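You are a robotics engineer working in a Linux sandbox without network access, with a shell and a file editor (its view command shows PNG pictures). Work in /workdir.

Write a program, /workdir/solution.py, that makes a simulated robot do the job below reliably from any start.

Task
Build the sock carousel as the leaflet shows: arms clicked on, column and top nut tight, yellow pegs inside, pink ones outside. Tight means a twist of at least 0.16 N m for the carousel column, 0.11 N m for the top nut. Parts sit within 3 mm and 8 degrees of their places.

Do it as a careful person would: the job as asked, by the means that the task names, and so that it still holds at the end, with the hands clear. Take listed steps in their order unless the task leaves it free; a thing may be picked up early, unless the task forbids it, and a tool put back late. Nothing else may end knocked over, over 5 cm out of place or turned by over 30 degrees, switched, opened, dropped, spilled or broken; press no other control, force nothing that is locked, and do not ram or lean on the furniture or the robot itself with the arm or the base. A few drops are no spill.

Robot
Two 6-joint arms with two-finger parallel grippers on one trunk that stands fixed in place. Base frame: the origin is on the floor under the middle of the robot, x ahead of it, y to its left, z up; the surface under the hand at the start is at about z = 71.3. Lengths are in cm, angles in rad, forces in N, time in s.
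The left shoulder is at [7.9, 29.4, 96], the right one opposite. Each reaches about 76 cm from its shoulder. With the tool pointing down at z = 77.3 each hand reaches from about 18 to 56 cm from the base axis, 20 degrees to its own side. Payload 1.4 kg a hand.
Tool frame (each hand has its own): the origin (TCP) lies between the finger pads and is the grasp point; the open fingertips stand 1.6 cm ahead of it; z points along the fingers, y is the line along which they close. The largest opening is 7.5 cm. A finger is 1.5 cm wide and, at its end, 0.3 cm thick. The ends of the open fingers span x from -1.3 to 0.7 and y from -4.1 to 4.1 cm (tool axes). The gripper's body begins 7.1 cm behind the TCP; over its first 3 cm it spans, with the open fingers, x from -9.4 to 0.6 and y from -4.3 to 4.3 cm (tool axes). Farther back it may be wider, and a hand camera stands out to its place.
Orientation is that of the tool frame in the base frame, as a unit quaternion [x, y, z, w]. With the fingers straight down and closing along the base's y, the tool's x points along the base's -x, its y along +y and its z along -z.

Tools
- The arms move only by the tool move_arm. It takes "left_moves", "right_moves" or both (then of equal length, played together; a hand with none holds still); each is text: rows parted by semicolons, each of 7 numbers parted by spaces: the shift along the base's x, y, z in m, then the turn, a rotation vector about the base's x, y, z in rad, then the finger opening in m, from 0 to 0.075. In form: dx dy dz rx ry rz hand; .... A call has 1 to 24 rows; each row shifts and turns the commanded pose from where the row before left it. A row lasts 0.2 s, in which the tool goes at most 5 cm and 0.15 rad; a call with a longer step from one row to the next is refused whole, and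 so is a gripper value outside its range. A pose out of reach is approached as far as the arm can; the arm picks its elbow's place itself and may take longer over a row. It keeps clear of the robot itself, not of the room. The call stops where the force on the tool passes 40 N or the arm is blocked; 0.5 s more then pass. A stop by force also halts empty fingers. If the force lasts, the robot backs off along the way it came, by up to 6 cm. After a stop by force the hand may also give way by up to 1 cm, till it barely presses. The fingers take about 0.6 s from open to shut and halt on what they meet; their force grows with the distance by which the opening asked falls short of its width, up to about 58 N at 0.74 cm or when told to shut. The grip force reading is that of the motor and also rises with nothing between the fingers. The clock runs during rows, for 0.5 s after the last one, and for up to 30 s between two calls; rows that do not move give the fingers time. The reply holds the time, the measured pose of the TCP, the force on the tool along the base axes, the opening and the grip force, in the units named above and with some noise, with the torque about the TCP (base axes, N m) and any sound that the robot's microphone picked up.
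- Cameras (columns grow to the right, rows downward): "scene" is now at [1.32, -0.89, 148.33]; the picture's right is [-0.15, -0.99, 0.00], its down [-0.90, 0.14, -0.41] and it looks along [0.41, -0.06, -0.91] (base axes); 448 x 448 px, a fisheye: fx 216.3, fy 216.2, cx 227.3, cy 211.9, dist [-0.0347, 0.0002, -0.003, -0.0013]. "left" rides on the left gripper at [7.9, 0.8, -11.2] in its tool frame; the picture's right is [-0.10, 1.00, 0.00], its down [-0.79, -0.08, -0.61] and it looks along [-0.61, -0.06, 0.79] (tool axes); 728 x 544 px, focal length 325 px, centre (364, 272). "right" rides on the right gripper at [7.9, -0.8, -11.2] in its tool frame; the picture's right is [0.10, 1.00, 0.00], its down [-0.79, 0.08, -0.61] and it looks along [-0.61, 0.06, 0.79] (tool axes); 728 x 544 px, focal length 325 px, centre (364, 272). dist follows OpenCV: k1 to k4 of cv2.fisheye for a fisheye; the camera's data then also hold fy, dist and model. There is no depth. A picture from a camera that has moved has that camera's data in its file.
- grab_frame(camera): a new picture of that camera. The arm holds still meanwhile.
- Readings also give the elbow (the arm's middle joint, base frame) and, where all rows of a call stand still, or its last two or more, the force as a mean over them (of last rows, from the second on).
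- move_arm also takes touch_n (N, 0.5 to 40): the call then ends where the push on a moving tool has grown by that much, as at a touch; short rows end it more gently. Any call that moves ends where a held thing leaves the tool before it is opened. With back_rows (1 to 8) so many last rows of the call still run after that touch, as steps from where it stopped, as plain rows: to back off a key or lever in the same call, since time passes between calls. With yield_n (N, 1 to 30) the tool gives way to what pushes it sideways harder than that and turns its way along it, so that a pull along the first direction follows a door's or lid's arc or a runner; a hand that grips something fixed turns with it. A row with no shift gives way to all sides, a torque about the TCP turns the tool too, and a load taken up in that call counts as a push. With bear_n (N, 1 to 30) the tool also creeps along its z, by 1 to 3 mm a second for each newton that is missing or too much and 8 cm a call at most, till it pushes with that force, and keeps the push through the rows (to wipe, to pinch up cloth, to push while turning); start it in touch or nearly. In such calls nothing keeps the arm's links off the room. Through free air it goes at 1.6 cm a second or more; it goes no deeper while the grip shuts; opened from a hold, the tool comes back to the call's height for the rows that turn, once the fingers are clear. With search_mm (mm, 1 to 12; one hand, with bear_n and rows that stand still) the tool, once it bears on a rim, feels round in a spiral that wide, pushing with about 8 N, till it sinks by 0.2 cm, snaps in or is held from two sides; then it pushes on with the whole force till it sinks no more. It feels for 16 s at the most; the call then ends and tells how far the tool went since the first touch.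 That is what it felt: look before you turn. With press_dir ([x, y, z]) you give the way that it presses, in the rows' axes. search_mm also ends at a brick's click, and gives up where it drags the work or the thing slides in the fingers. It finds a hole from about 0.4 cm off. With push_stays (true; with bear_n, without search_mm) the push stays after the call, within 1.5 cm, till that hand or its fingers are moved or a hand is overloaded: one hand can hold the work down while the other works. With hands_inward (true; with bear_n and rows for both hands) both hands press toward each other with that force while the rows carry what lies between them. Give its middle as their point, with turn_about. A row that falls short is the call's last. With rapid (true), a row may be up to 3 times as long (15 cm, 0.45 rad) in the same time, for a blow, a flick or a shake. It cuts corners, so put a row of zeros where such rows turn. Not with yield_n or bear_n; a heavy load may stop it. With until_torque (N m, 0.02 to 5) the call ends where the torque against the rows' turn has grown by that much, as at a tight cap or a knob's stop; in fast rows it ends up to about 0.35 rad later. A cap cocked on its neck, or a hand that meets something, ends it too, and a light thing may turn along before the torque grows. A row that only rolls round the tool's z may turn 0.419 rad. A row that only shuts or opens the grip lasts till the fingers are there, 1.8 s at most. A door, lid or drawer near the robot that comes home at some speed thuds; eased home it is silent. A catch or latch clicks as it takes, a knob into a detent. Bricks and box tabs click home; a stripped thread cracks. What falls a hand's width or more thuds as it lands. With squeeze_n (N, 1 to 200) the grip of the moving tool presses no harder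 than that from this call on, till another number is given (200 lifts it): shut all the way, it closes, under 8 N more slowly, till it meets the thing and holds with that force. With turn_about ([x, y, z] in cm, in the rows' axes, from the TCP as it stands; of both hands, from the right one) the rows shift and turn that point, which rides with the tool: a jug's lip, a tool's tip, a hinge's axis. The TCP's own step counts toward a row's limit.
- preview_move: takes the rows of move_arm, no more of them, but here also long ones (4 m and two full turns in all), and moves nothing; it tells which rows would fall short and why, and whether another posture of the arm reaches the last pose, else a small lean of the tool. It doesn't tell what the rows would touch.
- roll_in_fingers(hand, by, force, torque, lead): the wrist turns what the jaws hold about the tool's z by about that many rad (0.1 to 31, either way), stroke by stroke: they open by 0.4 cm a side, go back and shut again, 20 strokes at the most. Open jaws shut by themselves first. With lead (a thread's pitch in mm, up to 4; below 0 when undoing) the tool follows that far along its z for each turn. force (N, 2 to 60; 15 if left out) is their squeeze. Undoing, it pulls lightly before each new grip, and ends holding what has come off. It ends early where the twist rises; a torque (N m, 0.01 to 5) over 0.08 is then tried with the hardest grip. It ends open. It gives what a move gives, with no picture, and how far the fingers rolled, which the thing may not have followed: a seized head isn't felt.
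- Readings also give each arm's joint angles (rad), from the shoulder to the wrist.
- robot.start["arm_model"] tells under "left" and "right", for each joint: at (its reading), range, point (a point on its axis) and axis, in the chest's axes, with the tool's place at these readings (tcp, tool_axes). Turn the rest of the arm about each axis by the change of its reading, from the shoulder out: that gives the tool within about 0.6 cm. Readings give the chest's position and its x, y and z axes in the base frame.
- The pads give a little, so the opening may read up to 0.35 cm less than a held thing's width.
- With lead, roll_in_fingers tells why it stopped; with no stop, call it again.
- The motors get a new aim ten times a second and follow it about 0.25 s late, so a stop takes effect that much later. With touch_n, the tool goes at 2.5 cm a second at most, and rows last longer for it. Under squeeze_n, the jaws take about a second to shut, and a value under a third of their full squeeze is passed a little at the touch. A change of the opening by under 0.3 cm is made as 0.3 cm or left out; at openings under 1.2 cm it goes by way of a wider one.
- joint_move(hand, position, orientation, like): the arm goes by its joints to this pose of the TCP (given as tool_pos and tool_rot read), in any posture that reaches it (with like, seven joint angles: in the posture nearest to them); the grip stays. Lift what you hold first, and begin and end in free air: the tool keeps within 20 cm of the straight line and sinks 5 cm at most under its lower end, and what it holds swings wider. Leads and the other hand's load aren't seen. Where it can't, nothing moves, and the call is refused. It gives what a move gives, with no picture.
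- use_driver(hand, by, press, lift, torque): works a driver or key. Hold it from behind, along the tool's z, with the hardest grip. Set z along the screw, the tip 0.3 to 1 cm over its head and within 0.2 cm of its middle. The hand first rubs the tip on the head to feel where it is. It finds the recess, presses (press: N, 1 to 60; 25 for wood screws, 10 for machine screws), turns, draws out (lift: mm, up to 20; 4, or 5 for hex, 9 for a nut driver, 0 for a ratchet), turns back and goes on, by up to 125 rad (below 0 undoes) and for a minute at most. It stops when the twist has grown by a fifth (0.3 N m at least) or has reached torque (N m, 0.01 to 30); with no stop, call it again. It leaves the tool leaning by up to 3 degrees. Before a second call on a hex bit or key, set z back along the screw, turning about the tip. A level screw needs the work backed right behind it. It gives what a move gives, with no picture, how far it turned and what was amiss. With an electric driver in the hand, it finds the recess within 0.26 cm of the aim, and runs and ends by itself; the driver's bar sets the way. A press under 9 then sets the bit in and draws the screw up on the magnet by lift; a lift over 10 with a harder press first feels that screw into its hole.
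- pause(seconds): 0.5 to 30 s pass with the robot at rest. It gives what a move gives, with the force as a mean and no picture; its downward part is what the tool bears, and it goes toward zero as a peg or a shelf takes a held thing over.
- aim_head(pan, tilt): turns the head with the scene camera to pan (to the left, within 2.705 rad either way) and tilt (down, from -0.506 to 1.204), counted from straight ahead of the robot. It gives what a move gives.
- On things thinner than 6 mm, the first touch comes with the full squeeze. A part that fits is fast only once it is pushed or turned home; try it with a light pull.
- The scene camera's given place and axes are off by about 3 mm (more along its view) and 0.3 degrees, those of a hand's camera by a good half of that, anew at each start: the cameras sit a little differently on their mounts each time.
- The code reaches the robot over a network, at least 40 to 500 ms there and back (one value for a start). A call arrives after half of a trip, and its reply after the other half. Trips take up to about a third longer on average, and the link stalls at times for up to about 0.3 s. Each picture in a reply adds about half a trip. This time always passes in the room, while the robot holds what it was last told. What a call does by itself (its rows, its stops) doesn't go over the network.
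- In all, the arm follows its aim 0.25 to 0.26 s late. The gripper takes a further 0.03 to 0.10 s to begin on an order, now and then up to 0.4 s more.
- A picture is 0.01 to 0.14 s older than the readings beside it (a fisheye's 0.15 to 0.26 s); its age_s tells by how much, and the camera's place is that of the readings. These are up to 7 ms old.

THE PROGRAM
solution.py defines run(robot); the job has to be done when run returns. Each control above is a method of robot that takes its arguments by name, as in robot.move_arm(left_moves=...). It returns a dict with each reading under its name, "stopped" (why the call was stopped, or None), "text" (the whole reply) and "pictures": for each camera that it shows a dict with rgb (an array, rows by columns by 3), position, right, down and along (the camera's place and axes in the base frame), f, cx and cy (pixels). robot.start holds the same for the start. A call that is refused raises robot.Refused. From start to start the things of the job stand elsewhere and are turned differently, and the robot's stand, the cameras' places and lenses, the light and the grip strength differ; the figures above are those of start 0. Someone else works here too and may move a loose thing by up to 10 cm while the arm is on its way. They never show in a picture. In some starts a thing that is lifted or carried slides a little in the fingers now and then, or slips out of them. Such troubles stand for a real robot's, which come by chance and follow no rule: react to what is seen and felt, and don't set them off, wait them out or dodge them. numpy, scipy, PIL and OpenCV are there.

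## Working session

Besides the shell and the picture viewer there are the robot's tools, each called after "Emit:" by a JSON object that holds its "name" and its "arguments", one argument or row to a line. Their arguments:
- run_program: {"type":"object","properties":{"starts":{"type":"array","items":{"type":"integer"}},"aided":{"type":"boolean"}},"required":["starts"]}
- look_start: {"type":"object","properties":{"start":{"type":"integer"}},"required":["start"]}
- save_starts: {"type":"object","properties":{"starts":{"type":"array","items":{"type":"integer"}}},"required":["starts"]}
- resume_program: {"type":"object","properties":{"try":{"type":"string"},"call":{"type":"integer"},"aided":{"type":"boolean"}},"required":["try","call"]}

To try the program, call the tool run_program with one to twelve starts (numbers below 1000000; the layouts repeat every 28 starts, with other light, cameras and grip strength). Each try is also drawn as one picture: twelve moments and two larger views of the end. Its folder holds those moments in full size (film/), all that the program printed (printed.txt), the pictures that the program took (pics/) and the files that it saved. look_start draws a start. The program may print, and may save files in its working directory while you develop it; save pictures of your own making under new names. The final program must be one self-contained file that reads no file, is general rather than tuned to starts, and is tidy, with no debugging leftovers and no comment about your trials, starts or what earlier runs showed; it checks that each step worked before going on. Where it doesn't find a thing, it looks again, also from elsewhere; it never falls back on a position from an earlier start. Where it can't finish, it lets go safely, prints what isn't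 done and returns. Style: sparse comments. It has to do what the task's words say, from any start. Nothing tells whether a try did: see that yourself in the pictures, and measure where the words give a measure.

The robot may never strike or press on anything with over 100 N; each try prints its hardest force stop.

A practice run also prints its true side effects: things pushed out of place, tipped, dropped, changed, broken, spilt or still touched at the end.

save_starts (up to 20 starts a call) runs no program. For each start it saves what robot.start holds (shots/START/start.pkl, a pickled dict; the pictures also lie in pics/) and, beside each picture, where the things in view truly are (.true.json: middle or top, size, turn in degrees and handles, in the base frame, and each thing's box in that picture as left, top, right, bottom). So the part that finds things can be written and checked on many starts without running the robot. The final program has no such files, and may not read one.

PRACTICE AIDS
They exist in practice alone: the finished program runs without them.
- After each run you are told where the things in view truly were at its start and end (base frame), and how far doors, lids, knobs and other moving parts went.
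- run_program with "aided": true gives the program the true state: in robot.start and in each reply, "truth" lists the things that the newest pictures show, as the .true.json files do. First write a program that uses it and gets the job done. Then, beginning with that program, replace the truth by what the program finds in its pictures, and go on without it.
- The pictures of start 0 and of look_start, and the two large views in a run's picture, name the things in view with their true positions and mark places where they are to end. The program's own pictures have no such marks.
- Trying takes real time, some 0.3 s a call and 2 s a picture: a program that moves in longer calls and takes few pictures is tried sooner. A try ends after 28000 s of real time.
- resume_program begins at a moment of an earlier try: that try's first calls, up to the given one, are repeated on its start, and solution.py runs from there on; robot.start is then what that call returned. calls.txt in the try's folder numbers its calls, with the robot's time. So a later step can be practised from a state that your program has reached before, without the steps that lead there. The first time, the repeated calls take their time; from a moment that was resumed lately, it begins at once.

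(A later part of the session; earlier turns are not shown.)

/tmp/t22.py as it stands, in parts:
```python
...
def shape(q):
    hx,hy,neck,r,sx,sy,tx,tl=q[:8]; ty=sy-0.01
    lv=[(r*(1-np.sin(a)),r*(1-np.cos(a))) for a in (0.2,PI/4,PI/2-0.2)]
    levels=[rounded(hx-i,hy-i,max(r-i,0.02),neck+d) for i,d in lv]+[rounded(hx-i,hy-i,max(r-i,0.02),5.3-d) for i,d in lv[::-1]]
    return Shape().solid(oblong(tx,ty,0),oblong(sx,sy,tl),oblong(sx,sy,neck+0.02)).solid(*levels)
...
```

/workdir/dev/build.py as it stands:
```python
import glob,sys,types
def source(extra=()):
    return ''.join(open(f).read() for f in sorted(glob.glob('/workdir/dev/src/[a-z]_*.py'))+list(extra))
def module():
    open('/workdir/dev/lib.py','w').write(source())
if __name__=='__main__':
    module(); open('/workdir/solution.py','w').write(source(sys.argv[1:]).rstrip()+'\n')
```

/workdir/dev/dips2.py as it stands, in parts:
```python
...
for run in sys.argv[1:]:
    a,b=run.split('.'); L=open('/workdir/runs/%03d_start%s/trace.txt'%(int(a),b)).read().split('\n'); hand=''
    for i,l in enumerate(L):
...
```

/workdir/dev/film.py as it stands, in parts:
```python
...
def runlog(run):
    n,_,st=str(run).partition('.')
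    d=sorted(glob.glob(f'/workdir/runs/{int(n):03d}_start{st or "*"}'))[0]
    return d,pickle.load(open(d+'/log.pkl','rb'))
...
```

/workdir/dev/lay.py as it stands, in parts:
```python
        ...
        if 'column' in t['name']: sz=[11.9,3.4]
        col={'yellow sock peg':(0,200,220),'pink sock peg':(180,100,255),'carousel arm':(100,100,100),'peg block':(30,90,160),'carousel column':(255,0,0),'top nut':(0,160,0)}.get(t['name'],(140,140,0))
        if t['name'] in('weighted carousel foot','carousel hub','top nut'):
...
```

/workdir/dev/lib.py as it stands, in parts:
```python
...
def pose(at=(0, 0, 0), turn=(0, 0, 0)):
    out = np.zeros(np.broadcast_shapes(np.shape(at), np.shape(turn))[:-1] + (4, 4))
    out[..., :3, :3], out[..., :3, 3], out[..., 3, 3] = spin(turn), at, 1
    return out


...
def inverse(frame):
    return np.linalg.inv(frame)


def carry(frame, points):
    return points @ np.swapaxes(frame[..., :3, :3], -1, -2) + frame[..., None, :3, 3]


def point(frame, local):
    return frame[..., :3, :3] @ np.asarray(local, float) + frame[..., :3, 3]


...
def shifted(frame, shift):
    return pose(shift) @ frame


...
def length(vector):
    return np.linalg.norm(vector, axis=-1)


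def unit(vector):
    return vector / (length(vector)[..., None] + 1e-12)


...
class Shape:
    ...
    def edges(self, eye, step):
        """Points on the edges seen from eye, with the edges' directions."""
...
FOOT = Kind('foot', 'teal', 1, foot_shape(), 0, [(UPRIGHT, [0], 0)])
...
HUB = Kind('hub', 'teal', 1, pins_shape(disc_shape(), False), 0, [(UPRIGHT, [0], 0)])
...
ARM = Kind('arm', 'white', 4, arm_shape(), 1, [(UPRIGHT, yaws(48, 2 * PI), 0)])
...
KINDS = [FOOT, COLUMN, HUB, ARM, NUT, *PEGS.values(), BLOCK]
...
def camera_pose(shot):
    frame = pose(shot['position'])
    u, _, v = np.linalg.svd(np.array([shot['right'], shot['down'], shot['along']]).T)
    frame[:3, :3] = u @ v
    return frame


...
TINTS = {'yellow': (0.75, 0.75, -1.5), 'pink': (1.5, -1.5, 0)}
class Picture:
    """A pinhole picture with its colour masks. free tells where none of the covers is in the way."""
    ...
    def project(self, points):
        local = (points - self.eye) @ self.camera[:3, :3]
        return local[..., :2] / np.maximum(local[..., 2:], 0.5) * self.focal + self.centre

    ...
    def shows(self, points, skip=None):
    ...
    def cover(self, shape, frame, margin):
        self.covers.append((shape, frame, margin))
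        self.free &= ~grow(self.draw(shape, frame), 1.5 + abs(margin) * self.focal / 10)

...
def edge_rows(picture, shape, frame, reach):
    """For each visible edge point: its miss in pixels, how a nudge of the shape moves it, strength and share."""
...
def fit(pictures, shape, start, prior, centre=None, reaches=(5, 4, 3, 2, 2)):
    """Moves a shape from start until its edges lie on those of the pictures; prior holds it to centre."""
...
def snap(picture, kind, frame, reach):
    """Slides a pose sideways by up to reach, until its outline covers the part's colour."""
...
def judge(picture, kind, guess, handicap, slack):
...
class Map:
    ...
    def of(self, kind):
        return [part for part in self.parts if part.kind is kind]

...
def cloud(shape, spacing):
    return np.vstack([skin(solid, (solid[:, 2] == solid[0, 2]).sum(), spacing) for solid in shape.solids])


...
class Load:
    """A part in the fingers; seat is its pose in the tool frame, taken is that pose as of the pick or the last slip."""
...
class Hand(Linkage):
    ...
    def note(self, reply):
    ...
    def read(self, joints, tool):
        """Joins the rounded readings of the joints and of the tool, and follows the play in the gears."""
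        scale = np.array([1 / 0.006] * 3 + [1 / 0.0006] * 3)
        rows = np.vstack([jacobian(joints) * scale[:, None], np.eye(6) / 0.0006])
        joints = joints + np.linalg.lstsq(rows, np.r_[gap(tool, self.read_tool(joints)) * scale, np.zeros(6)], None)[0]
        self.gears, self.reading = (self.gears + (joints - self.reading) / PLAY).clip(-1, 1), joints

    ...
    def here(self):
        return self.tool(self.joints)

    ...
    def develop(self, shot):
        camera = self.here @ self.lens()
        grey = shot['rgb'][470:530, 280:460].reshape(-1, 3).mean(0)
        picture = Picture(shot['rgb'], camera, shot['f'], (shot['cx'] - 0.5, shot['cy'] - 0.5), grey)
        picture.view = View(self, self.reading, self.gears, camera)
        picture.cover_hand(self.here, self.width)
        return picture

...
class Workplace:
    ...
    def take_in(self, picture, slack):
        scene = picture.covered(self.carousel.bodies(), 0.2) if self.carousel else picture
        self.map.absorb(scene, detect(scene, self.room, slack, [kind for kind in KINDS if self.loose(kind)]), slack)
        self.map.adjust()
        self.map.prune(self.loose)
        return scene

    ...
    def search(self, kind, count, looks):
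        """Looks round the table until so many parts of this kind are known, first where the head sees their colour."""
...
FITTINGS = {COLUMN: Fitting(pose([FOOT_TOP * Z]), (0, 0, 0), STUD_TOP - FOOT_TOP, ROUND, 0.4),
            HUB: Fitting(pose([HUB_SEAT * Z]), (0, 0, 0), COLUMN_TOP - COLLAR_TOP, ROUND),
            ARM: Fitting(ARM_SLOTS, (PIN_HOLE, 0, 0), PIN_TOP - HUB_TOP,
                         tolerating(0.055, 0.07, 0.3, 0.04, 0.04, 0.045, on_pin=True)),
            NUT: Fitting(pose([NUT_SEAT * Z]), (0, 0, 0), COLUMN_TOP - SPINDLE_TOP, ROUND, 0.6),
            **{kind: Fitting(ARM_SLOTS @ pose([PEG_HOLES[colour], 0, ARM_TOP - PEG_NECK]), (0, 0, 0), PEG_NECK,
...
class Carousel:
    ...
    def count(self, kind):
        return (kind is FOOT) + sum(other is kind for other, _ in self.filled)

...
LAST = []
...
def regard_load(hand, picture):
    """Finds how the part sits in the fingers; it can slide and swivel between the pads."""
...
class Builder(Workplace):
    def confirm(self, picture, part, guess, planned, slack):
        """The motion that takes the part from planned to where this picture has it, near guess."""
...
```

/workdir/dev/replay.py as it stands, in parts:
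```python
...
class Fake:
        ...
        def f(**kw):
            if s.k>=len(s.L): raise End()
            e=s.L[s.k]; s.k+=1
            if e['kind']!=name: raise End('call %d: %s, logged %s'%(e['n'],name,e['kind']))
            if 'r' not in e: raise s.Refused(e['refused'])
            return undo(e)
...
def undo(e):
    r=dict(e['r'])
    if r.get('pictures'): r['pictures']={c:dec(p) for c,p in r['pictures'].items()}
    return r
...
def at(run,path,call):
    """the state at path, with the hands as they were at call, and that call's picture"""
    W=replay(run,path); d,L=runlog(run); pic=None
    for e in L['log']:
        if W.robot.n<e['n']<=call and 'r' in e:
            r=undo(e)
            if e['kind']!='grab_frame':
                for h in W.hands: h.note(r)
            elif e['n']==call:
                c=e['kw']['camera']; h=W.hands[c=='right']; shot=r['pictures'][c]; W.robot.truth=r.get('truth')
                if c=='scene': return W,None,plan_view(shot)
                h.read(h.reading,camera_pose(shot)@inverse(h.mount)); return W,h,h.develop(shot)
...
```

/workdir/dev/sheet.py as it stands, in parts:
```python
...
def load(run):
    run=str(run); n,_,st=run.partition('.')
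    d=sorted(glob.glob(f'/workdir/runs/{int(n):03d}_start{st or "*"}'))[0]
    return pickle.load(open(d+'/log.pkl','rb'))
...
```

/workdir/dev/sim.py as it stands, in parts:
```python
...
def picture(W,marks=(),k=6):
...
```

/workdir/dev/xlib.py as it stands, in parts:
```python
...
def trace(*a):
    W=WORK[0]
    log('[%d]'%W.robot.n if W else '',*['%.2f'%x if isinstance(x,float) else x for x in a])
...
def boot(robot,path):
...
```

View /workdir/dev/a.png

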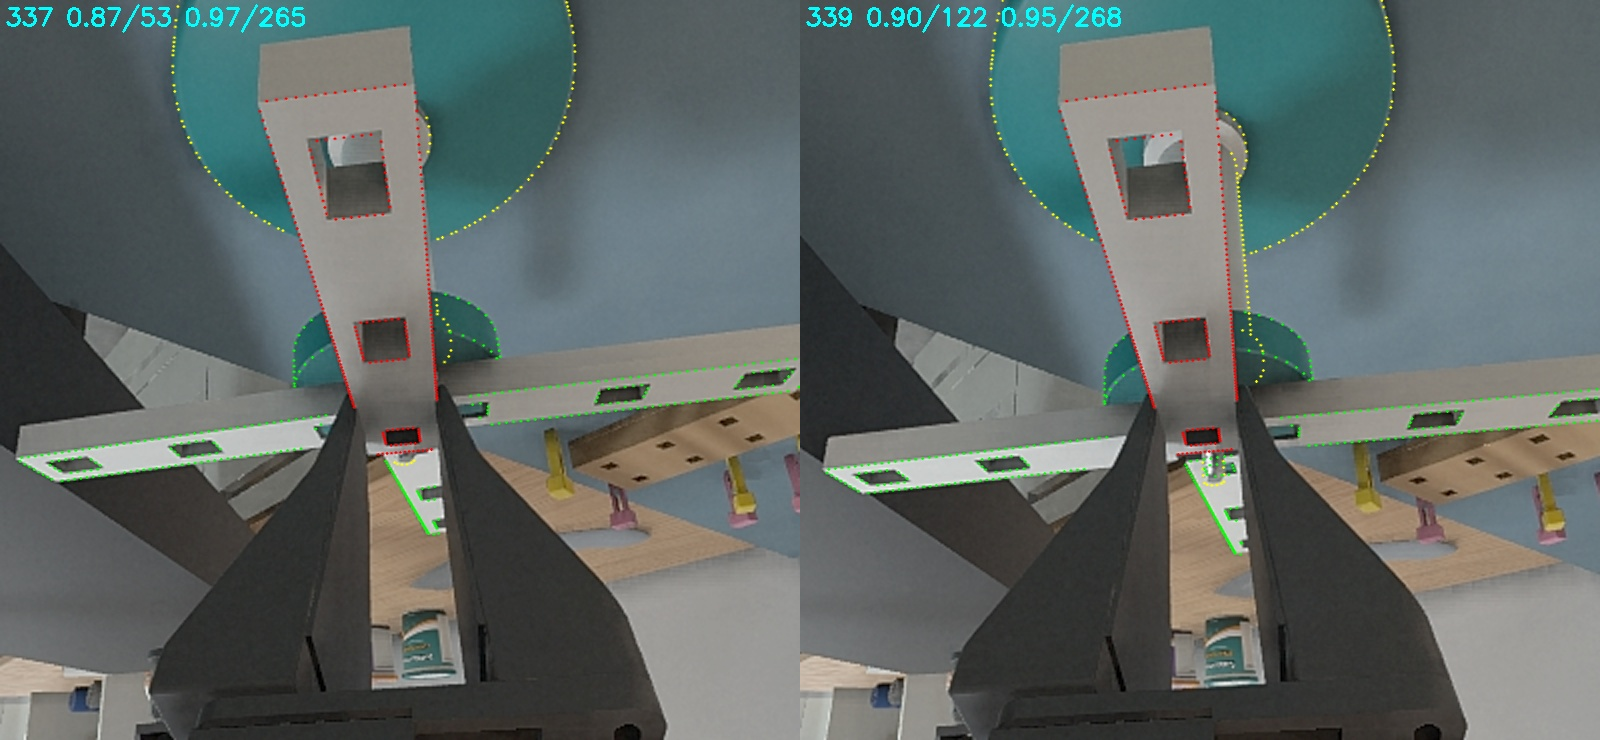

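```bash
cd /workdir && cat dev/py; cat dev/film.py | head -20; cat > dev/t_bias.py <<'EOF'
from replay import *
import re
def bias_fit(p,shape,frame):
    eye = point(inverse(frame), p.eye)
    points, directions, share = shape.edges(eye, 4 * length(eye - shape.middle) / p.focal)
    points, directions = carry(frame, points), directions @ frame[:3, :3].T
    keep = p.shows(points, shape); points, directions = points[keep], directions[keep]
    pixels = p.project(points); along = unit(p.project(points + 1e-3 * directions) - pixels); normals = np.c_[-along[:, 1], along[:, 0]]
    miss,rows,strength,share=edge_rows(p,shape,frame,2)
    g=p.rgb.mean(2); f=lambda d: cv2.remap(g,np.float32(pixels[:,0]+(miss+d)*normals[:,0])[:,None],np.float32(pixels[:,1]+(miss+d)*normals[:,1])[:,None],1)[:,0]
    pol=np.tanh((f(-1.5)-f(1.5))/15); A=np.c_[rows,pol]; w=np.minimum(strength/25,1)**2/(1+(miss*1.5)**2)**2
    P=np.diag(np.r_[1/np.array([1,1,1,.02,.02,.3])**2,0.01]); x=np.linalg.solve(A.T@(A*w[:,None])+P,A.T@(w*miss))
    return x[6],x[:3]@unit(frame[:3,3]-p.eye),np.percentile(np.maximum(f(-2),f(2)),80)
for run in sys.argv[1:]:
    d,L=runlog(run); T=open(d+'/trace.txt').read()
    for m in re.finditer(r'\[(\d+)\] move (arm|\w+ peg) \S+ (left|right) \[(.*?)\].*\n.*\n\[(\d+)\] confirm',T):
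        n=int(m[1]); st=max(int(x) for x in re.findall(r'== state (\d+)',T) if int(x)<=n)
        W,h,p=at(run,st,int(m[5])); kind=[k for k in KINDS if k.name==m[2]][0]
        part=min(W.map.of(kind),key=lambda q:length(q.middle-point(h.here,3*Z)))
        s=judge(p,kind,snap(p,kind,part.frame,1.5),0,0.2); err=re.search(r'ERR.*',T[m.end():])
        print(run,n,m[2],m[3],'met %.2f'%s.fit.met,'bias %.2f ddepth %.2f bright %.0f'%bias_fit(p,kind.shape,s.fit.frame),'dz %.2f'%(s.fit.frame-part.rest)[2,3],err[0],'f',p.focal)
EOF
dev/py dev/t_bias.py 51.4 51.8 51.9 2>&1 | tail -50
```

```text
#!/bin/bash
PYTHONPATH=$PYTHONPATH:/workdir/dev OMP_NUM_THREADS=1 OPENBLAS_NUM_THREADS=1 python3 "$@"
"""python3 dev/film.py RUN 'call numbers' ncols scale box"""
import pickle,sys,cv2,numpy as np,glob
def runlog(run):
    n,_,st=str(run).partition('.')
    d=sorted(glob.glob(f'/workdir/runs/{int(n):03d}_start{st or "*"}'))[0]
    return d,pickle.load(open(d+'/log.pkl','rb'))
def shots(L):
    for e in L['log']:
        for c,p in (e.get('r',{}).get('pictures') or {}).items(): yield e['n'],c,p,e
def dec(p): return dict(p,rgb=cv2.imdecode(p['rgb'],1))
if __name__=='__main__':
    d,L=runlog(sys.argv[1]); P=list(shots(L)); print([n for n,*_ in P])
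    want=eval(sys.argv[2]); nc=int(sys.argv[3]); sc=float(sys.argv[4]); x0,y0,x1,y1=eval(sys.argv[5]) if len(sys.argv)>5 else (0,0,728,420)
    ims=[]
    for k,(n,c,p,e) in enumerate(P):
        if n in want or k-len(P) in want:
            im=dec(p)['rgb'][...,::-1]
            if im.shape[1]!=728: im=cv2.copyMakeBorder(im,0,96,0,280,0)
            im=cv2.resize(im[y0:y1,x0:x1],None,fx=sc,fy=sc,interpolation=cv2.INTER_CUBIC if sc>1 else cv2.INTER_AREA)
            cv2.putText(im,'%d %s'%(n,c[0]),(5,20),0,0.6,(0,255,255),2); ims.append(im)
51.4 188 arm left met 0.99 bias 0.22 ddepth 0.12 bright 220 dz 0.08 ERR arm lean 0 along -0.39 prior -0.50 lat 0.09 f 325.3
51.4 239 arm left met 0.16 bias 0.02 ddepth -0.01 bright 120 dz 0.00 ERR arm lean -15 along -0.18 prior -0.35 lat 0.05 f 325.3
51.4 258 arm left met 0.24 bias 0.02 ddepth 0.00 bright 96 dz -0.01 ERR arm lean -15 along -0.18 prior -0.35 lat 0.05 f 325.3
51.4 288 arm left met 0.99 bias 0.25 ddepth 0.17 bright 210 dz 0.10 ERR arm lean 10 along -0.41 prior -0.52 lat 0.17 f 325.3
51.4 348 arm right met 0.99 bias 0.18 ddepth 0.14 bright 166 dz 0.14 ERR arm lean 40 along -0.27 prior -0.34 lat 0.09 f 325.3
51.4 544 arm right met 0.99 bias 0.16 ddepth 0.14 bright 165 dz 0.12 ERR arm lean 40 along -0.28 prior -0.32 lat 0.05 f 325.3
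51.4 718 arm right met 0.99 bias 0.15 ddepth 0.13 bright 164 dz 0.11 ERR arm lean 40 along -0.22 prior -0.27 lat 0.08 f 325.3
51.4 934 arm right met 0.99 bias 0.16 ddepth 0.14 bright 177 dz 0.09 ERR arm lean 40 along -0.17 prior -0.24 lat 0.03 f 325.3
51.4 1181 yellow peg left met 0.92 bias 0.17 ddepth -0.00 bright 110 dz 0.23 ERR yellow lean 20 along -0.09 prior -0.33 lat 0.20 f 325.3
51.4 1215 yellow peg left met 0.96 bias 0.21 ddepth 0.10 bright 122 dz -0.19 ERR yellow lean 10 along 0.06 prior 0.04 lat 0.08 f 325.3
51.4 1242 yellow peg right met 0.42 bias -0.25 ddepth -0.10 bright 140 dz 0.12 ERR yellow lean 40 along 0.18 prior 0.18 lat 0.06 f 325.3
51.4 1275 yellow peg right met 0.96 bias 0.29 ddepth 0.00 bright 117 dz 0.03 ERR yellow lean 40 along -0.21 prior -0.30 lat 0.05 f 325.3
51.4 1324 pink peg left met 0.28 bias 0.01 ddepth -0.15 bright 138 dz 0.06 ERR pink lean 10 along -0.32 prior -0.35 lat 0.07 f 325.3
51.4 1361 pink peg right met 0.86 bias 0.59 ddepth 0.38 bright 131 dz 0.14 ERR pink lean 20 along -0.30 prior -0.42 lat 0.14 f 325.3
51.4 1433 pink peg right met 0.90 bias 0.17 ddepth 0.07 bright 133 dz 0.11 ERR pink lean 20 along -0.21 prior -0.19 lat 0.07 f 325.3
51.4 1482 pink peg right met 0.94 bias 0.15 ddepth -0.01 bright 164 dz 0.06 ERR pink lean 40 along -0.19 prior -0.24 lat 0.07 f 325.3
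51.8 180 arm right met 0.98 bias 0.05 ddepth 0.01 bright 156 dz 0.04 ERR arm lean 20 along -0.12 prior -0.13 lat 0.09 f 325.3
51.8 215 arm right met 0.99 bias 0.11 ddepth 0.05 bright 166 dz 0.17 ERR arm lean 10 along -0.24 prior -0.30 lat 0.08 f 325.3
51.8 249 arm right met 0.99 bias 0.11 ddepth 0.03 bright 170 dz 0.14 ERR arm lean 0 along -0.07 prior -0.17 lat 0.09 f 325.3
51.8 278 arm right met 0.97 bias 0.07 ddepth 0.02 bright 180 dz 0.05 ERR arm lean 20 along -0.05 prior -0.05 lat 0.03 f 325.3
51.8 424 yellow peg right met 0.98 bias 0.52 ddepth 0.09 bright 104 dz -0.02 ERR yellow lean 10 along 0.06 prior 0.03 lat 0.07 f 325.3
51.8 454 yellow peg right met 0.98 bias 0.28 ddepth 0.16 bright 107 dz -0.00 ERR yellow lean 20 along -0.21 prior -0.31 lat 0.11 f 325.3
51.8 480 yellow peg right met 0.98 bias 0.32 ddepth 0.18 bright 111 dz 0.08 ERR yellow lean 10 along -0.04 prior -0.11 lat 0.14 f 325.3
51.8 507 yellow peg right met 0.94 bias 0.26 ddepth 0.00 bright 104 dz -0.11 ERR yellow lean 10 along 0.04 prior 0.02 lat 0.01 f 325.3
51.8 541 pink peg right met 0.94 bias 0.23 ddepth -0.02 bright 117 dz -0.04 ERR pink lean 10 along -0.01 prior 0.03 lat 0.04 f 325.3
51.8 570 pink peg right met 0.98 bias 0.12 ddepth 0.01 bright 125 dz 0.02 ERR pink lean 20 along -0.09 prior -0.08 lat 0.07 f 325.3
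51.8 659 pink peg right met 0.91 bias 0.13 ddepth 0.05 bright 112 dz -0.04 ERR pink lean 20 along 0.03 prior 0.03 lat 0.08 f 325.3
51.8 697 pink peg right met 0.94 bias 0.17 ddepth 0.01 bright 129 dz -0.00 ERR pink lean 30 along -0.29 prior -0.33 lat 0.11 f 325.3
51.9 43 pink peg right met 0.88 bias -0.02 ddepth -0.00 bright 98 dz 0.03 ERR column lean -50 along -0.14 prior -0.16 lat 0.09 f 325.3
51.9 58 yellow peg right met 0.89 bias 0.37 ddepth -0.10 bright 82 dz -0.07 ERR column lean -50 along -0.14 prior -0.16 lat 0.09 f 325.3
51.9 189 arm right met 0.98 bias 0.09 ddepth 0.03 bright 141 dz 0.00 ERR arm lean 20 along -0.20 prior -0.28 lat 0.05 f 325.3
51.9 254 arm left met 0.98 bias 0.17 ddepth 0.07 bright 115 dz 0.17 ERR arm lean 0 along -0.27 prior -0.40 lat 0.03 f 325.3
51.9 284 arm left met 0.99 bias 0.17 ddepth 0.12 bright 159 dz 0.14 ERR arm lean 20 along -0.27 prior -0.39 lat 0.08 f 325.3
51.9 376 arm right met 0.97 bias 0.10 ddepth 0.04 bright 160 dz -0.00 ERR arm lean 30 along -0.09 prior -0.09 lat 0.16 f 325.3
51.9 510 yellow peg right met 0.98 bias 0.34 ddepth 0.22 bright 101 dz 0.02 ERR yellow lean 20 along -0.16 prior -0.20 lat 0.05 f 325.3
51.9 541 yellow peg right met 0.91 bias 0.33 ddepth 0.02 bright 96 dz -0.09 ERR yellow lean 10 along 0.13 prior 0.10 lat 0.08 f 325.3
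51.9 574 yellow peg right met 0.93 bias 0.24 ddepth 0.06 bright 85 dz -0.05 ERR yellow lean 30 along -0.09 prior -0.11 lat 0.04 f 325.3
51.9 607 yellow peg right met 0.94 bias 0.25 ddepth 0.05 bright 83 dz 0.01 ERR yellow lean 30 along -0.11 prior -0.18 lat 0.04 f 325.3
51.9 645 pink peg right met 0.93 bias 0.34 ddepth 0.24 bright 108 dz -0.01 ERR pink lean 10 along -0.21 prior -0.21 lat 0.11 f 325.3
51.9 676 pink peg right met 0.91 bias 0.18 ddepth 0.03 bright 88 dz -0.06 ERR pink lean 20 along -0.22 prior -0.26 lat 0.01 f 325.3
51.9 742 pink peg left met 0.90 bias 0.32 ddepth 0.03 bright 93 dz 0.16 ERR pink lean 30 along -0.45 prior -0.53 lat 0.09 f 325.3
51.9 814 pink peg right met 0.93 bias 0.14 ddepth 0.04 bright 81 dz -0.05 ERR pink lean 10 along -0.24 prior -0.27 lat 0.10 f 325.3
```

```bash
cd /workdir && cat > dev/helddb.py <<'EOF'
"""collects for each mount: state, confirm picture, grasp pose, first/last aim pictures, truth"""
from replay import *
import re
out=[]
for run in sys.argv[1:]:
    d,L=runlog(run); T=open(d+'/trace.txt').read(); E={e['n']:e for e in L['log']}
    for m in re.finditer(r'\[(\d+)\] move (arm|hub|nut|column|\w+ peg) \S+ (left|right) \[(.*?)\] \[.*?\] \[.*?\] (\d).*\n\[(\d+)\] confirm.*\n\[(\d+)\] confirm.*\n\[(\d+)\] pick miss',T):
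        n=int(m[1]); st=max(int(x) for x in re.findall(r'== state (\d+)',T) if int(x)<=n)
        dip=re.search(r'\[(\d+)\] dip',T[m.end():])
        if not dip: continue
        looks=[int(x) for x in re.findall(r'\[(\d+)\] met.*ERR',T[m.end():m.end()+dip.start()])]
        spun=re.search(r'spun \[.*?\] \[(.*?)\]',T[m.end():])
        if not looks: continue
        out.append(dict(run=run,n=n,state=d+'/state_%d.pkl'%st,kind=m[2],hand=m[3],lean=float(m[4]),index=int(m[5]),c1=int(m[6]),c2=int(m[7]),grasp=int(m[8])+1,looks=looks,spun=[float(x) for x in spun[1].split()],
            start=L['start'],log=[E[k] if E[k]['kind']!='grab_frame' or k in looks+[int(m[6]),int(m[7])] else dict(kind='skip',n=k) for k in range(st+1,looks[-1]+1)]))
pickle.dump(out,open('/tmp/helddb.pkl','wb')); print(len(out))
EOF
dev/py dev/helddb.py 51.2 51.4 51.6 51.8 51.9; ls -la /tmp/helddb.pkl
cat > dev/t_held.py <<'EOF'
from replay import *
trace=lambda *a: None
DB=pickle.load(open('/tmp/helddb.pkl','rb'))
def one(c,second=False):
    W=boot(Fake(dict(start=c['start'],log=[])),c['state'])[1]; h=W.hands[c['hand']=='right']; kind=[k for k in KINDS if k.name==c['kind']][0]; C=W.carousel; out=[]
    if C.count(HUB): C.spun=pose(turn=np.radians(c['spun']))
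    for e in c['log']:
        if 'r' not in e: continue
        r=undo(e)
        if e['kind']!='grab_frame':
            for q in W.hands: q.note(r)
            if e['n']==c['grasp']:
                seat=inverse(h.here)@frame; pads=inverse(seat)[:3,3]+inverse(seat)[:3,2]*0.7
                seat[1,3]-=point(seat,pads*([1,0,1] if kind is ARM else Z))[1]
                h.load=Load(kind,seat,seat,0,None)
            continue
        shot=r['pictures'][c['hand']]; h.read(h.reading,camera_pose(shot)@inverse(h.mount)); p=h.develop(shot)
        if e['n']==c['c1']: W.take_in(p,0.25)
        elif e['n']==c['c2']:
            part=min(W.map.of(kind),key=lambda q:length(carry(q.frame,cloud(kind.shape,.8))-point(h.here,3*Z)).min())
            s=max(judge(p,kind,part.frame,0,0.2),judge(p,kind,snap(p,kind,part.frame,1.5),0,0.2),key=lambda s:s.fit.met)
            frame=shifted(s.frame,point(s.fit.frame-s.frame,kind.shape.middle)); met=s.fit.met; dz=(frame-s.frame)[2,3]
        else:
            m=regard_load(h,p); held=h.here@h.load.seat; p.cover(kind.shape,held,0.1); C.sight(p,kind,c['index'],0.2)
            b,ro=LAST[:2]; arm=LAST[2] if len(LAST)>2 else None; mid=point(held,kind.shape.middle); T=r['truth']
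            ref,word=(point(arm.frame,ARM.shape.middle),'carousel arm') if arm else (point(ro.frame,HUB.shape.middle),'hub') if kind is ARM else (point(b.frame,FOOT.shape.middle),'foot')
            near1=lambda w,p:min([np.array(x['centre']) for x in T if w in x['name'] and 'block' not in x['name']]+[np.full(3,999.)],key=lambda q:length(q-p))
            sight=unit(point(held,FITTINGS[kind].lip)-p.eye); tm=near1(kind.name.split()[-1],mid); true=tm-near1(word,ref); er=mid-ref-true; e0=point(h.here@h.load.taken,kind.shape.middle)-ref-true
            out.append((er@sight,e0@sight,length(er-er@sight*sight),m,met,dz,(ref-near1(word,ref))@sight))
    return np.mean(out,0)
def report(words,loud=True):
    R=[]
    for c in DB:
        if any(w in c['kind'] for w in words):
            try: r=one(c)
            except Trouble as t: print(c['run'],c['n'],t); continue
            R.append(r)
            if loud: print(c['run'],c['n'],c['kind'],c['hand'][0],'%.0f'%(c['lean']*57.3),r)
    R=np.array(R); print('mean',R.mean(0),'sd',R.std(0)); return R
if __name__=='__main__':
    report(['arm'])
    init=Picture.__init__
    def lin(s,*a):
        init(s,*a); s.rgb=s.light*(s.rgb/s.light)**G/G
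    Picture.__init__=lin
    for G in (1.5,2.2): report(['arm'],G>2)
EOF
time dev/py dev/t_held.py
```

```text
70
-rw-r--r-- 1 agent agent 192988679 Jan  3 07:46 /tmp/helddb.pkl
[188]    held 0.96 173.00 [ 3.22 -0.03  0.86]
[188]    held 0.94 173.00 [ 3.22 -0.04  0.85]
[188]    held 0.94 173.00 [ 3.22 -0.04  0.86]
51.2 188 arm l 20 [-0.18 -0.18  0.06  0.95  0.97  0.07  0.22]
[228]    held 0.90 169.00 [ 3.26 -0.05  1.36]
[228]    held 0.93 169.00 [ 3.26 -0.05  1.36]
[228]    held 0.92 169.00 [ 3.26 -0.05  1.36]
[228]    held 0.92 169.00 [ 3.26 -0.05  1.35]
51.2 228 arm l 10 [-0.13 -0.13  0.06  0.92  0.97 -0.03  0.21]
[259]    held 0.90 175.00 [ 3.13 -0.02  0.7 ]
[259]    held 0.84 177.00 [ 3.13 -0.02  0.68]
[259]    held 0.84 177.00 [ 3.14 -0.01  0.67]
51.2 259 arm r 20 [-0.15 -0.27  0.11  0.86  0.97  0.02 -0.05]
[303]    held 0.96 179.00 [ 3.26 -0.08  0.32]
[303]    held 0.94 179.00 [ 3.26 -0.08  0.31]
[303]    held 0.94 179.00 [ 3.26 -0.08  0.32]
[303]    held 0.89 179.00 [ 3.27 -0.07  0.3 ]
51.2 313 arm l 30 [-0.04 -0.12  0.08  0.93  0.97 -0.02  0.26]
[188]    held 0.84 44.00 [-4.1  -0.04  1.87]
[188]    held 0.84 43.00 [-4.12 -0.05  1.89]
[188]    held 0.89 43.00 [-4.12 -0.05  1.89]
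51.4 188 arm l 0 [-0.38 -0.5   0.08  0.86  0.99  0.09  0.11]
[239]    held 0.92 40.00 [-4.2  -0.13  1.23]
[239]    held 0.93 39.00 [-4.22 -0.13  1.25]
51.4 258 arm l -15 [-0.17 -0.34  0.04  0.92  0.98  0.12 -0.05]
[288]    held 0.91 81.00 [-3.88  0.    2.59]
[288]    held 0.88 81.00 [-3.88  0.    2.58]
[288]    held 0.90 81.00 [-3.88 -0.01  2.58]
51.4 288 arm l 10 [-0.39 -0.48  0.12  0.9   0.99  0.11  0.01]
[348]    held 0.94 85.00 [-2.41 -0.02  4.27]
[348]    held 0.94 84.00 [-2.4  -0.02  4.26]
[348]    held 0.97 85.00 [-2.4  -0.02  4.27]
51.4 348 arm r 40 [-0.26 -0.31  0.11  0.95  0.99  0.13  0.28]
[348]    held 0.92 85.00 [-2.46 -0.04  4.23]
[348]    held 0.94 85.00 [-2.46 -0.03  4.23]
51.4 544 arm r 40 [-0.25 -0.29  0.05  0.93  0.99  0.09  0.19]
[348]    held 0.95 85.00 [-2.54 -0.02  4.2 ]
[348]    held 0.95 85.00 [-2.56 -0.03  4.2 ]
[348]    held 0.95 85.00 [-2.55 -0.02  4.2 ]
51.4 718 arm r 40 [-0.15 -0.21  0.07  0.95  0.99  0.09  0.21]
[348]    held 0.93 81.00 [-2.45  0.03  4.05]
[348]    held 0.98 81.00 [-2.45  0.03  4.05]
[348]    held 0.96 81.00 [-2.45  0.02  4.04]
51.4 934 arm r 40 [-0.12 -0.18  0.06  0.95  0.99  0.07 -0.36]
[235]    held 0.90 80.00 [-2.54  0.05  4.21]
[235]    held 0.91 80.00 [-2.54  0.05  4.21]
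[235]    held 0.92 80.00 [-2.55  0.05  4.21]
51.6 235 arm r 40 [-0.39 -0.43  0.1   0.91  0.99  0.05  0.05]
[280]    held 0.93 187.00 [3.34 0.02 0.22]
[280]    held 0.93 187.00 [3.33 0.01 0.23]
[280]    held 0.93 187.00 [3.33 0.01 0.23]
51.6 280 arm l 30 [-0.11 -0.17  0.09  0.93  0.99  0.04  0.  ]
[317]    held 0.93 193.00 [ 3.21  0.02 -0.36]
[317]    held 0.93 193.00 [ 3.2   0.01 -0.35]
[317]    held 0.94 193.00 [ 3.2   0.01 -0.36]
51.6 317 arm l 40 [-0.06 -0.1   0.07  0.94  0.99 -0.05 -0.11]
[488]    held 0.90 167.00 [ 3.12 -0.03  1.38]
[488]    held 0.91 167.00 [ 3.12 -0.03  1.38]
51.6 488 arm l 10 [-0.02 -0.04  0.06  0.9   0.95  0.03  0.12]
[180]    held 0.95 181.00 [3.31 0.02 0.82]
[180]    held 0.90 185.00 [3.31 0.01 0.82]
[180]    held 0.91 181.00 [3.31 0.01 0.82]
51.8 180 arm r 20 [-0.13 -0.13  0.05  0.92  0.98  0.03 -0.2 ]
[215]    held 0.96 83.00 [-3.93 -0.02  2.63]
[215]    held 0.96 82.00 [-3.93 -0.02  2.63]
[215]    held 0.96 82.00 [-3.93 -0.02  2.63]
[215]    held 0.96 82.00 [-3.93 -0.02  2.63]
51.8 215 arm r 10 [-0.15 -0.19  0.1   0.96  0.99  0.15 -0.22]
[249]    held 0.93 56.00 [-4.06 -0.02  1.86]
[249]    held 0.94 55.00 [-4.03 -0.02  1.84]
51.8 249 arm r 0 [-0.06 -0.13  0.08  0.93  0.99  0.13 -0.2 ]
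[278]    held 0.95 191.00 [ 3.4  -0.    0.72]
[278]    held 0.92 191.00 [ 3.4  -0.    0.71]
[278]    held 0.93 191.00 [ 3.4  -0.01  0.71]
51.8 278 arm r 20 [-0.04 -0.03  0.05  0.93  0.96  0.02 -0.35]
[189]    held 0.94 173.00 [ 3.18 -0.    0.78]
[189]    held 0.92 173.00 [3.18 0.01 0.79]
[189]    held 0.93 172.00 [3.17 0.01 0.79]
51.9 189 arm r 20 [-0.18 -0.26  0.03  0.93  0.98 -0.01 -0.1 ]
[254]    held 0.80 49.00 [-4.13  0.    1.91]
[254]    held 0.77 49.00 [-4.14 -0.    1.92]
[254]    held 0.78 49.00 [-4.14  0.    1.92]
51.9 254 arm l 0 [-0.21 -0.33  0.05  0.79  0.98  0.13 -0.09]
[284]    held 0.97 87.00 [-3.38  0.03  3.52]
[284]    held 0.94 87.00 [-3.36  0.03  3.51]
[284]    held 0.92 87.00 [-3.35  0.03  3.5 ]
51.9 284 arm l 20 [-0.26 -0.36  0.07  0.94  0.99  0.11 -0.37]
[367]    held 0.96 181.00 [3.36 0.06 0.32]
[367]    held 0.95 181.00 [3.36 0.06 0.31]
51.9 376 arm r 30 [-0.07 -0.08  0.1   0.95  0.97 -0.01 -0.47]
mean [-0.17 -0.23  0.07  0.92  0.98  0.06 -0.04] sd [0.11 0.13 0.02 0.04 0.01 0.06 0.22]
[188]    held 0.96 173.00 [ 3.22 -0.04  0.87]
[188]    held 0.94 173.00 [ 3.22 -0.04  0.86]
[188]    held 0.94 173.00 [ 3.22 -0.04  0.87]
[228]    held 0.92 169.00 [ 3.26 -0.05  1.36]
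[228]    held 0.96 169.00 [ 3.26 -0.05  1.37]
[228]    held 0.94 169.00 [ 3.26 -0.05  1.36]
[228]    held 0.94 169.00 [ 3.26 -0.05  1.36]
[259]    held 0.93 175.00 [ 3.12 -0.02  0.72]
[259]    held 0.83 175.00 [ 3.13 -0.02  0.7 ]
[259]    held 0.85 175.00 [ 3.13 -0.01  0.69]
[303]    held 0.96 179.00 [ 3.26 -0.08  0.32]
[303]    held 0.94 179.00 [ 3.26 -0.08  0.32]
[303]    held 0.95 179.00 [ 3.26 -0.08  0.32]
[303]    held 0.91 179.00 [ 3.26 -0.07  0.31]
[188]    held 0.82 44.00 [-4.15 -0.04  1.9 ]
[188]    held 0.84 43.00 [-4.16 -0.05  1.92]
[188]    held 0.82 43.00 [-4.16 -0.05  1.92]
[239]    held 0.95 40.00 [-4.23 -0.13  1.25]
[239]    held 0.97 40.00 [-4.25 -0.13  1.27]
[288]    held 0.96 81.00 [-3.93  0.    2.65]
[288]    held 0.96 81.00 [-3.93 -0.    2.65]
[288]    held 0.96 81.00 [-3.93 -0.01  2.65]
[348]    held 0.97 85.00 [-2.43 -0.02  4.3 ]
[348]    held 0.95 85.00 [-2.42 -0.02  4.3 ]
[348]    held 0.97 85.00 [-2.43 -0.02  4.31]
[348]    held 0.94 85.00 [-2.49 -0.04  4.27]
[348]    held 0.94 85.00 [-2.49 -0.03  4.27]
[348]    held 0.94 84.00 [-2.58 -0.03  4.23]
[348]    held 0.97 85.00 [-2.59 -0.03  4.23]
[348]    held 0.96 84.00 [-2.58 -0.02  4.23]
[348]    held 0.94 82.00 [-2.48  0.03  4.08]
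[348]    held 0.98 81.00 [-2.48  0.03  4.08]
[348]    held 0.97 81.00 [-2.47  0.03  4.07]
[235]    held 0.94 80.00 [-2.58  0.05  4.25]
[235]    held 0.93 80.00 [-2.59  0.05  4.25]
[235]    held 0.93 80.00 [-2.59  0.05  4.26]
[280]    held 0.94 187.00 [3.33 0.02 0.24]
[280]    held 0.94 187.00 [3.33 0.01 0.24]
[280]    held 0.94 187.00 [3.33 0.01 0.24]
[317]    held 0.95 193.00 [ 3.2   0.02 -0.34]
[317]    held 0.93 193.00 [ 3.19  0.01 -0.33]
[317]    held 0.94 193.00 [ 3.19  0.01 -0.33]
[488]    held 0.90 167.00 [ 3.12 -0.03  1.4 ]
[488]    held 0.92 166.00 [ 3.08 -0.03  1.43]
[180]    held 0.94 181.00 [3.31 0.02 0.83]
[180]    held 0.92 181.00 [3.31 0.01 0.82]
[180]    held 0.91 180.00 [3.31 0.01 0.83]
[215]    held 0.96 83.00 [-3.94 -0.02  2.65]
[215]    held 0.96 82.00 [-3.94 -0.02  2.65]
[215]    held 0.96 82.00 [-3.93 -0.02  2.64]
[215]    held 0.96 82.00 [-3.94 -0.02  2.64]
[249]    held 0.93 56.00 [-4.07 -0.02  1.87]
[249]    held 0.94 56.00 [-4.04 -0.02  1.85]
[278]    held 0.94 191.00 [ 3.4  -0.    0.73]
[278]    held 0.93 191.00 [ 3.4  -0.    0.73]
[278]    held 0.94 191.00 [ 3.4  -0.01  0.72]
[189]    held 0.94 173.00 [ 3.18 -0.    0.79]
[189]    held 0.93 173.00 [3.17 0.01 0.8 ]
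[189]    held 0.94 173.00 [3.17 0.01 0.8 ]
[254]    held 0.85 49.00 [-4.16 -0.    1.93]
[254]    held 0.82 49.00 [-4.17 -0.    1.93]
[254]    held 0.82 49.00 [-4.16  0.    1.93]
[284]    held 0.98 85.00 [-3.4   0.03  3.55]
[284]    held 0.94 87.00 [-3.39  0.03  3.54]
[284]    held 0.93 87.00 [-3.38  0.02  3.53]
[367]    held 0.96 181.00 [3.36 0.06 0.33]
[367]    held 0.95 181.00 [3.36 0.06 0.33]
mean [-0.14 -0.19  0.07  0.93  0.98  0.04 -0.04] sd [0.09 0.11 0.02 0.04 0.01 0.05 0.22]
[188]    held 0.95 173.00 [ 3.22 -0.04  0.87]
[188]    held 0.95 173.00 [ 3.22 -0.04  0.87]
[188]    held 0.95 173.00 [ 3.22 -0.04  0.87]
51.2 188 arm l 20 [-0.1  -0.1   0.06  0.95  0.97  0.06  0.14]
[228]    held 0.92 169.00 [ 3.25 -0.05  1.37]
[228]    held 0.96 169.00 [ 3.25 -0.05  1.37]
[228]    held 0.94 168.00 [ 3.24 -0.05  1.38]
[228]    held 0.94 169.00 [ 3.25 -0.05  1.38]
51.2 228 arm l 10 [-0.09 -0.07  0.06  0.94  0.96 -0.05  0.19]
[259]    held 0.91 175.00 [ 3.11 -0.02  0.73]
[259]    held 0.84 175.00 [ 3.12 -0.01  0.72]
[259]    held 0.86 175.00 [ 3.12 -0.01  0.71]
51.2 259 arm r 20 [-0.09 -0.17  0.12  0.87  0.96 -0.05 -0.07]
[303]    held 0.96 179.00 [ 3.26 -0.08  0.32]
[303]    held 0.95 179.00 [ 3.26 -0.08  0.32]
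[303]    held 0.95 179.00 [ 3.26 -0.08  0.32]
[303]    held 0.93 179.00 [ 3.27 -0.07  0.31]
51.2 313 arm l 30 [-0.03 -0.1   0.07  0.95  0.97 -0.02  0.26]
[188]    held 0.81 43.00 [-4.2  -0.05  1.94]
[188]    held 0.84 43.00 [-4.21 -0.05  1.96]
[188]    held 0.84 43.00 [-4.21 -0.05  1.96]
51.4 188 arm l 0 [-0.26 -0.32  0.06  0.83  0.99 -0.02  0.08]
[239]    held 0.95 38.00 [-4.26 -0.13  1.25]
[239]    held 0.97 39.00 [-4.28 -0.13  1.28]
51.4 258 arm l -15 [-0.16 -0.25  0.22  0.96  0.99  0.03 -0.02]
[288]    held 0.96 82.00 [-3.99  0.    2.72]
[288]    held 0.96 81.00 [-3.99 -0.01  2.72]
[288]    held 0.96 81.00 [-3.98 -0.01  2.72]
51.4 288 arm l 10 [-0.23 -0.26  0.1   0.96  0.99 -0.06  0.01]
[348]    held 0.96 84.00 [-2.45 -0.02  4.34]
[348]    held 0.96 84.00 [-2.45 -0.02  4.34]
[348]    held 0.96 84.00 [-2.45 -0.02  4.34]
51.4 348 arm r 40 [-0.17 -0.17  0.1   0.96  0.99  0.08  0.28]
[348]    held 0.94 85.00 [-2.53 -0.04  4.32]
[348]    held 0.94 85.00 [-2.52 -0.03  4.31]
51.4 544 arm r 40 [-0.13 -0.15  0.03  0.94  0.99  0.05  0.18]
[348]    held 0.94 85.00 [-2.6  -0.03  4.26]
[348]    held 0.98 85.00 [-2.61 -0.03  4.28]
[348]    held 0.97 85.00 [-2.61 -0.02  4.27]
51.4 718 arm r 40 [-0.07 -0.09  0.05  0.96  0.99  0.04  0.21]
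[348]    held 0.96 82.00 [-2.5   0.03  4.12]
[348]    held 0.98 82.00 [-2.49  0.03  4.11]
[348]    held 0.97 82.00 [-2.49  0.03  4.11]
51.4 934 arm r 40 [-0.03 -0.04  0.05  0.97  0.99  0.02 -0.37]
[235]    held 0.93 80.00 [-2.61  0.06  4.28]
[235]    held 0.93 80.00 [-2.61  0.05  4.29]
[235]    held 0.92 80.00 [-2.61  0.05  4.28]
51.6 235 arm r 40 [-0.25 -0.26  0.09  0.93  0.99  0.02  0.01]
[280]    held 0.94 187.00 [3.33 0.02 0.25]
[280]    held 0.94 187.00 [3.32 0.01 0.26]
[280]    held 0.95 186.00 [3.32 0.01 0.26]
51.6 280 arm l 30 [-0.08 -0.11  0.09  0.95  0.97  0.01 -0.  ]
[317]    held 0.94 193.00 [ 3.19  0.02 -0.31]
[317]    held 0.93 192.00 [ 3.18  0.01 -0.3 ]
[317]    held 0.94 193.00 [ 3.18  0.01 -0.31]
51.6 317 arm l 40 [-0.   -0.03  0.08  0.94  0.99 -0.07 -0.11]
[488]    held 0.91 166.00 [ 3.07 -0.04  1.46]
[488]    held 0.93 166.00 [ 3.07 -0.03  1.46]
51.6 488 arm l 10 [ 0.08  0.05  0.06  0.92  0.96 -0.04  0.12]
[180]    held 0.94 180.00 [3.31 0.02 0.84]
[180]    held 0.93 180.00 [3.31 0.01 0.83]
[180]    held 0.92 180.00 [3.31 0.01 0.84]
51.8 180 arm r 20 [-0.06 -0.06  0.05  0.93  0.97  0.01 -0.25]
[215]    held 0.96 83.00 [-3.96 -0.02  2.66]
[215]    held 0.96 83.00 [-3.95 -0.02  2.66]
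[215]    held 0.96 82.00 [-3.95 -0.02  2.66]
[215]    held 0.96 82.00 [-3.95 -0.02  2.66]
51.8 215 arm r 10 [-0.12 -0.13  0.09  0.96  0.99  0.11 -0.22]
[249]    held 0.91 56.00 [-4.08 -0.02  1.88]
[249]    held 0.95 55.00 [-4.05 -0.02  1.85]
51.8 249 arm r 0 [-0.04 -0.08  0.08  0.93  0.99  0.09 -0.19]
[278]    held 0.94 187.00 [ 3.4  -0.    0.73]
[278]    held 0.93 187.00 [ 3.4  -0.    0.74]
[278]    held 0.95 187.00 [ 3.4  -0.01  0.73]
51.8 278 arm r 20 [-0.01  0.    0.05  0.94  0.96  0.01 -0.36]
[189]    held 0.94 173.00 [3.17 0.   0.81]
[189]    held 0.94 173.00 [3.17 0.01 0.82]
[189]    held 0.94 174.00 [3.17 0.02 0.82]
51.9 189 arm r 20 [-0.1  -0.17  0.02  0.94  0.97 -0.04 -0.15]
[254]    held 0.89 49.00 [-4.19 -0.    1.95]
[254]    held 0.85 49.00 [-4.19 -0.    1.95]
[254]    held 0.85 49.00 [-4.2   0.    1.96]
51.9 254 arm l 0 [-0.15 -0.22  0.07  0.86  0.99  0.05 -0.08]
[284]    held 0.98 86.00 [-3.43  0.03  3.58]
[284]    held 0.97 85.00 [-3.41  0.02  3.56]
[284]    held 0.95 85.00 [-3.4   0.02  3.56]
51.9 284 arm l 20 [-0.18 -0.23  0.06  0.97  0.99  0.04 -0.38]
[367]    held 0.96 181.00 [3.35 0.06 0.35]
[367]    held 0.95 181.00 [3.35 0.06 0.35]
51.9 376 arm r 30 [-0.04 -0.02  0.1   0.95  0.97 -0.04 -0.48]
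mean [-0.1  -0.13  0.08  0.94  0.98  0.01 -0.05] sd [0.08 0.09 0.04 0.03 0.01 0.05 0.22]
real	1m38.968s
user	1m37.981s
sys	0m1.583s
```

```bash
cd /workdir && sed -i 's/^trace=lambda \*a: None/import replay as RP; RP.trace=lambda *a: None/' dev/t_held.py && cat > dev/t_held2.py <<'EOF'
from t_held import *
import replay as RP
def find_edges(picture, pixels, normals, reach):
    steps = np.arange(-reach - 2, reach + 2.01, 0.5)
    along = np.c_[-normals[:, 1], normals[:, 0]]
    profile = 0
    for side in (-1, 0, 1):
        at = np.float32(pixels[:, None] + steps[:, None] * normals[:, None] + side * along[:, None])
        profile = profile + cv2.remap(picture.lin, at[..., 0], at[..., 1], cv2.INTER_LINEAR) / 3
    def rises(p): return length((p[:, 4:] - p[:, :-4]) @ picture.tint)
    rise, steps = rises(profile**(1/G)) * 95 / picture.light, steps[2:-2]
    peak = np.zeros_like(rise)
    peak[:, 1:-1] = (rise[:, 1:-1] >= rise[:, :-2]) & (rise[:, 1:-1] > rise[:, 2:])
    best = (rise * peak * np.exp(-0.8 * (steps / reach) ** 2)).argmax(1).clip(1, len(steps) - 2)
    rows = np.arange(len(best))
    a, b, c = (rises(profile)[rows, best + k] for k in (-1, 0, 1))
    return steps[best] + (0.25 * (a - c) / np.minimum(a - 2 * b + c, -1e-6)).clip(-0.8, 0.8), (rise * peak)[rows, best]
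init=Picture.__init__
def lin(s,*a): init(s,*a); s.lin=s.rgb**G; s.tint=np.eye(3)
def tinted(s,colour):
    t=copy.copy(s)
    if colour in TINTS: t.tint=np.array(TINTS[colour])[:,None]
    return t
if __name__=='__main__':
    Picture.__init__=lin; Picture.tinted=tinted; RP.find_edges=find_edges
    for G in map(float,sys.argv[2:]):
        for w in sys.argv[1].split(','): print(G,w,end=' '); report([w],False)
EOF
(dev/py dev/t_held2.py arm,hub,nut,column 1 2.2 3 > /tmp/o1 2>&1 & dev/py dev/t_held2.py yellow,pink 1 2.2 3 > /tmp/o2 2>&1; wait); cat /tmp/o1 /tmp/o2
```

```text
1.0 arm mean [-0.17 -0.23  0.07  0.92  0.98  0.06 -0.04] sd [0.11 0.13 0.02 0.04 0.01 0.06 0.22]
1.0 hub mean [-0.06 -0.04  0.06  0.75  0.77 -0.08 -0.23] sd [0.08 0.15 0.02 0.05 0.12 0.04 0.13]
1.0 nut mean [ 0.18  0.15  0.08  0.71  0.78 -0.07 -0.22] sd [0.11 0.13 0.03 0.05 0.05 0.06 0.13]
1.0 column mean [-0.01 -0.04  0.08  0.74  0.85 -0.08  0.04] sd [0.09 0.07 0.05 0.06 0.02 0.07 0.13]
2.2 arm mean [-0.11 -0.14  0.07  0.93  0.98  0.01 -0.05] sd [0.08 0.09 0.02 0.04 0.01 0.05 0.22]
2.2 hub mean [-0.1  -0.09  0.06  0.75  0.75 -0.07 -0.25] sd [0.05 0.14 0.01 0.08 0.09 0.04 0.13]
2.2 nut mean [ 0.15  0.14  0.09  0.7   0.77 -0.06 -0.24] sd [0.12 0.15 0.04 0.07 0.06 0.07 0.1 ]
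2.2 column mean [ 0.01 -0.02  0.07  0.74  0.86 -0.09  0.04] sd [0.09 0.07 0.05 0.06 0.02 0.07 0.12]
3.0 arm mean [-0.08 -0.09  0.07  0.93  0.98 -0.01 -0.05] sd [0.07 0.07 0.02 0.04 0.01 0.06 0.22]
3.0 hub mean [-0.09 -0.09  0.07  0.77  0.74 -0.07 -0.24] sd [0.06 0.15 0.02 0.05 0.11 0.04 0.13]
3.0 nut mean [ 0.15  0.14  0.1   0.7   0.77 -0.06 -0.25] sd [0.16 0.18 0.04 0.06 0.07 0.07 0.09]
3.0 column mean [ 0.03  0.    0.07  0.74  0.85 -0.09  0.04] sd [0.09 0.06 0.04 0.05 0.01 0.07 0.12]
1.0 yellow mean [-0.03 -0.08  0.13  0.87  0.96  0.02 -0.17] sd [0.4  0.4  0.13 0.16 0.02 0.11 0.27]
1.0 pink mean [-0.15 -0.16  0.12  0.87  0.92  0.02 -0.22] sd [0.13 0.15 0.06 0.05 0.04 0.09 0.24]
2.2 yellow mean [-0.04 -0.05  0.13  0.82  0.96  0.04 -0.14] sd [0.31 0.33 0.1  0.16 0.02 0.09 0.25]
2.2 pink mean [-0.19 -0.18  0.11  0.82  0.92 -0.01 -0.19] sd [0.18 0.18 0.05 0.05 0.05 0.08 0.17]
3.0 yellow mean [-0.06 -0.08  0.1   0.77  0.95  0.03 -0.11] sd [0.28 0.28 0.05 0.13 0.03 0.09 0.24]
3.0 pink mean [-0.1  -0.09  0.1   0.8   0.92 -0.02 -0.21] sd [0.16 0.19 0.04 0.07 0.04 0.08 0.23]
```

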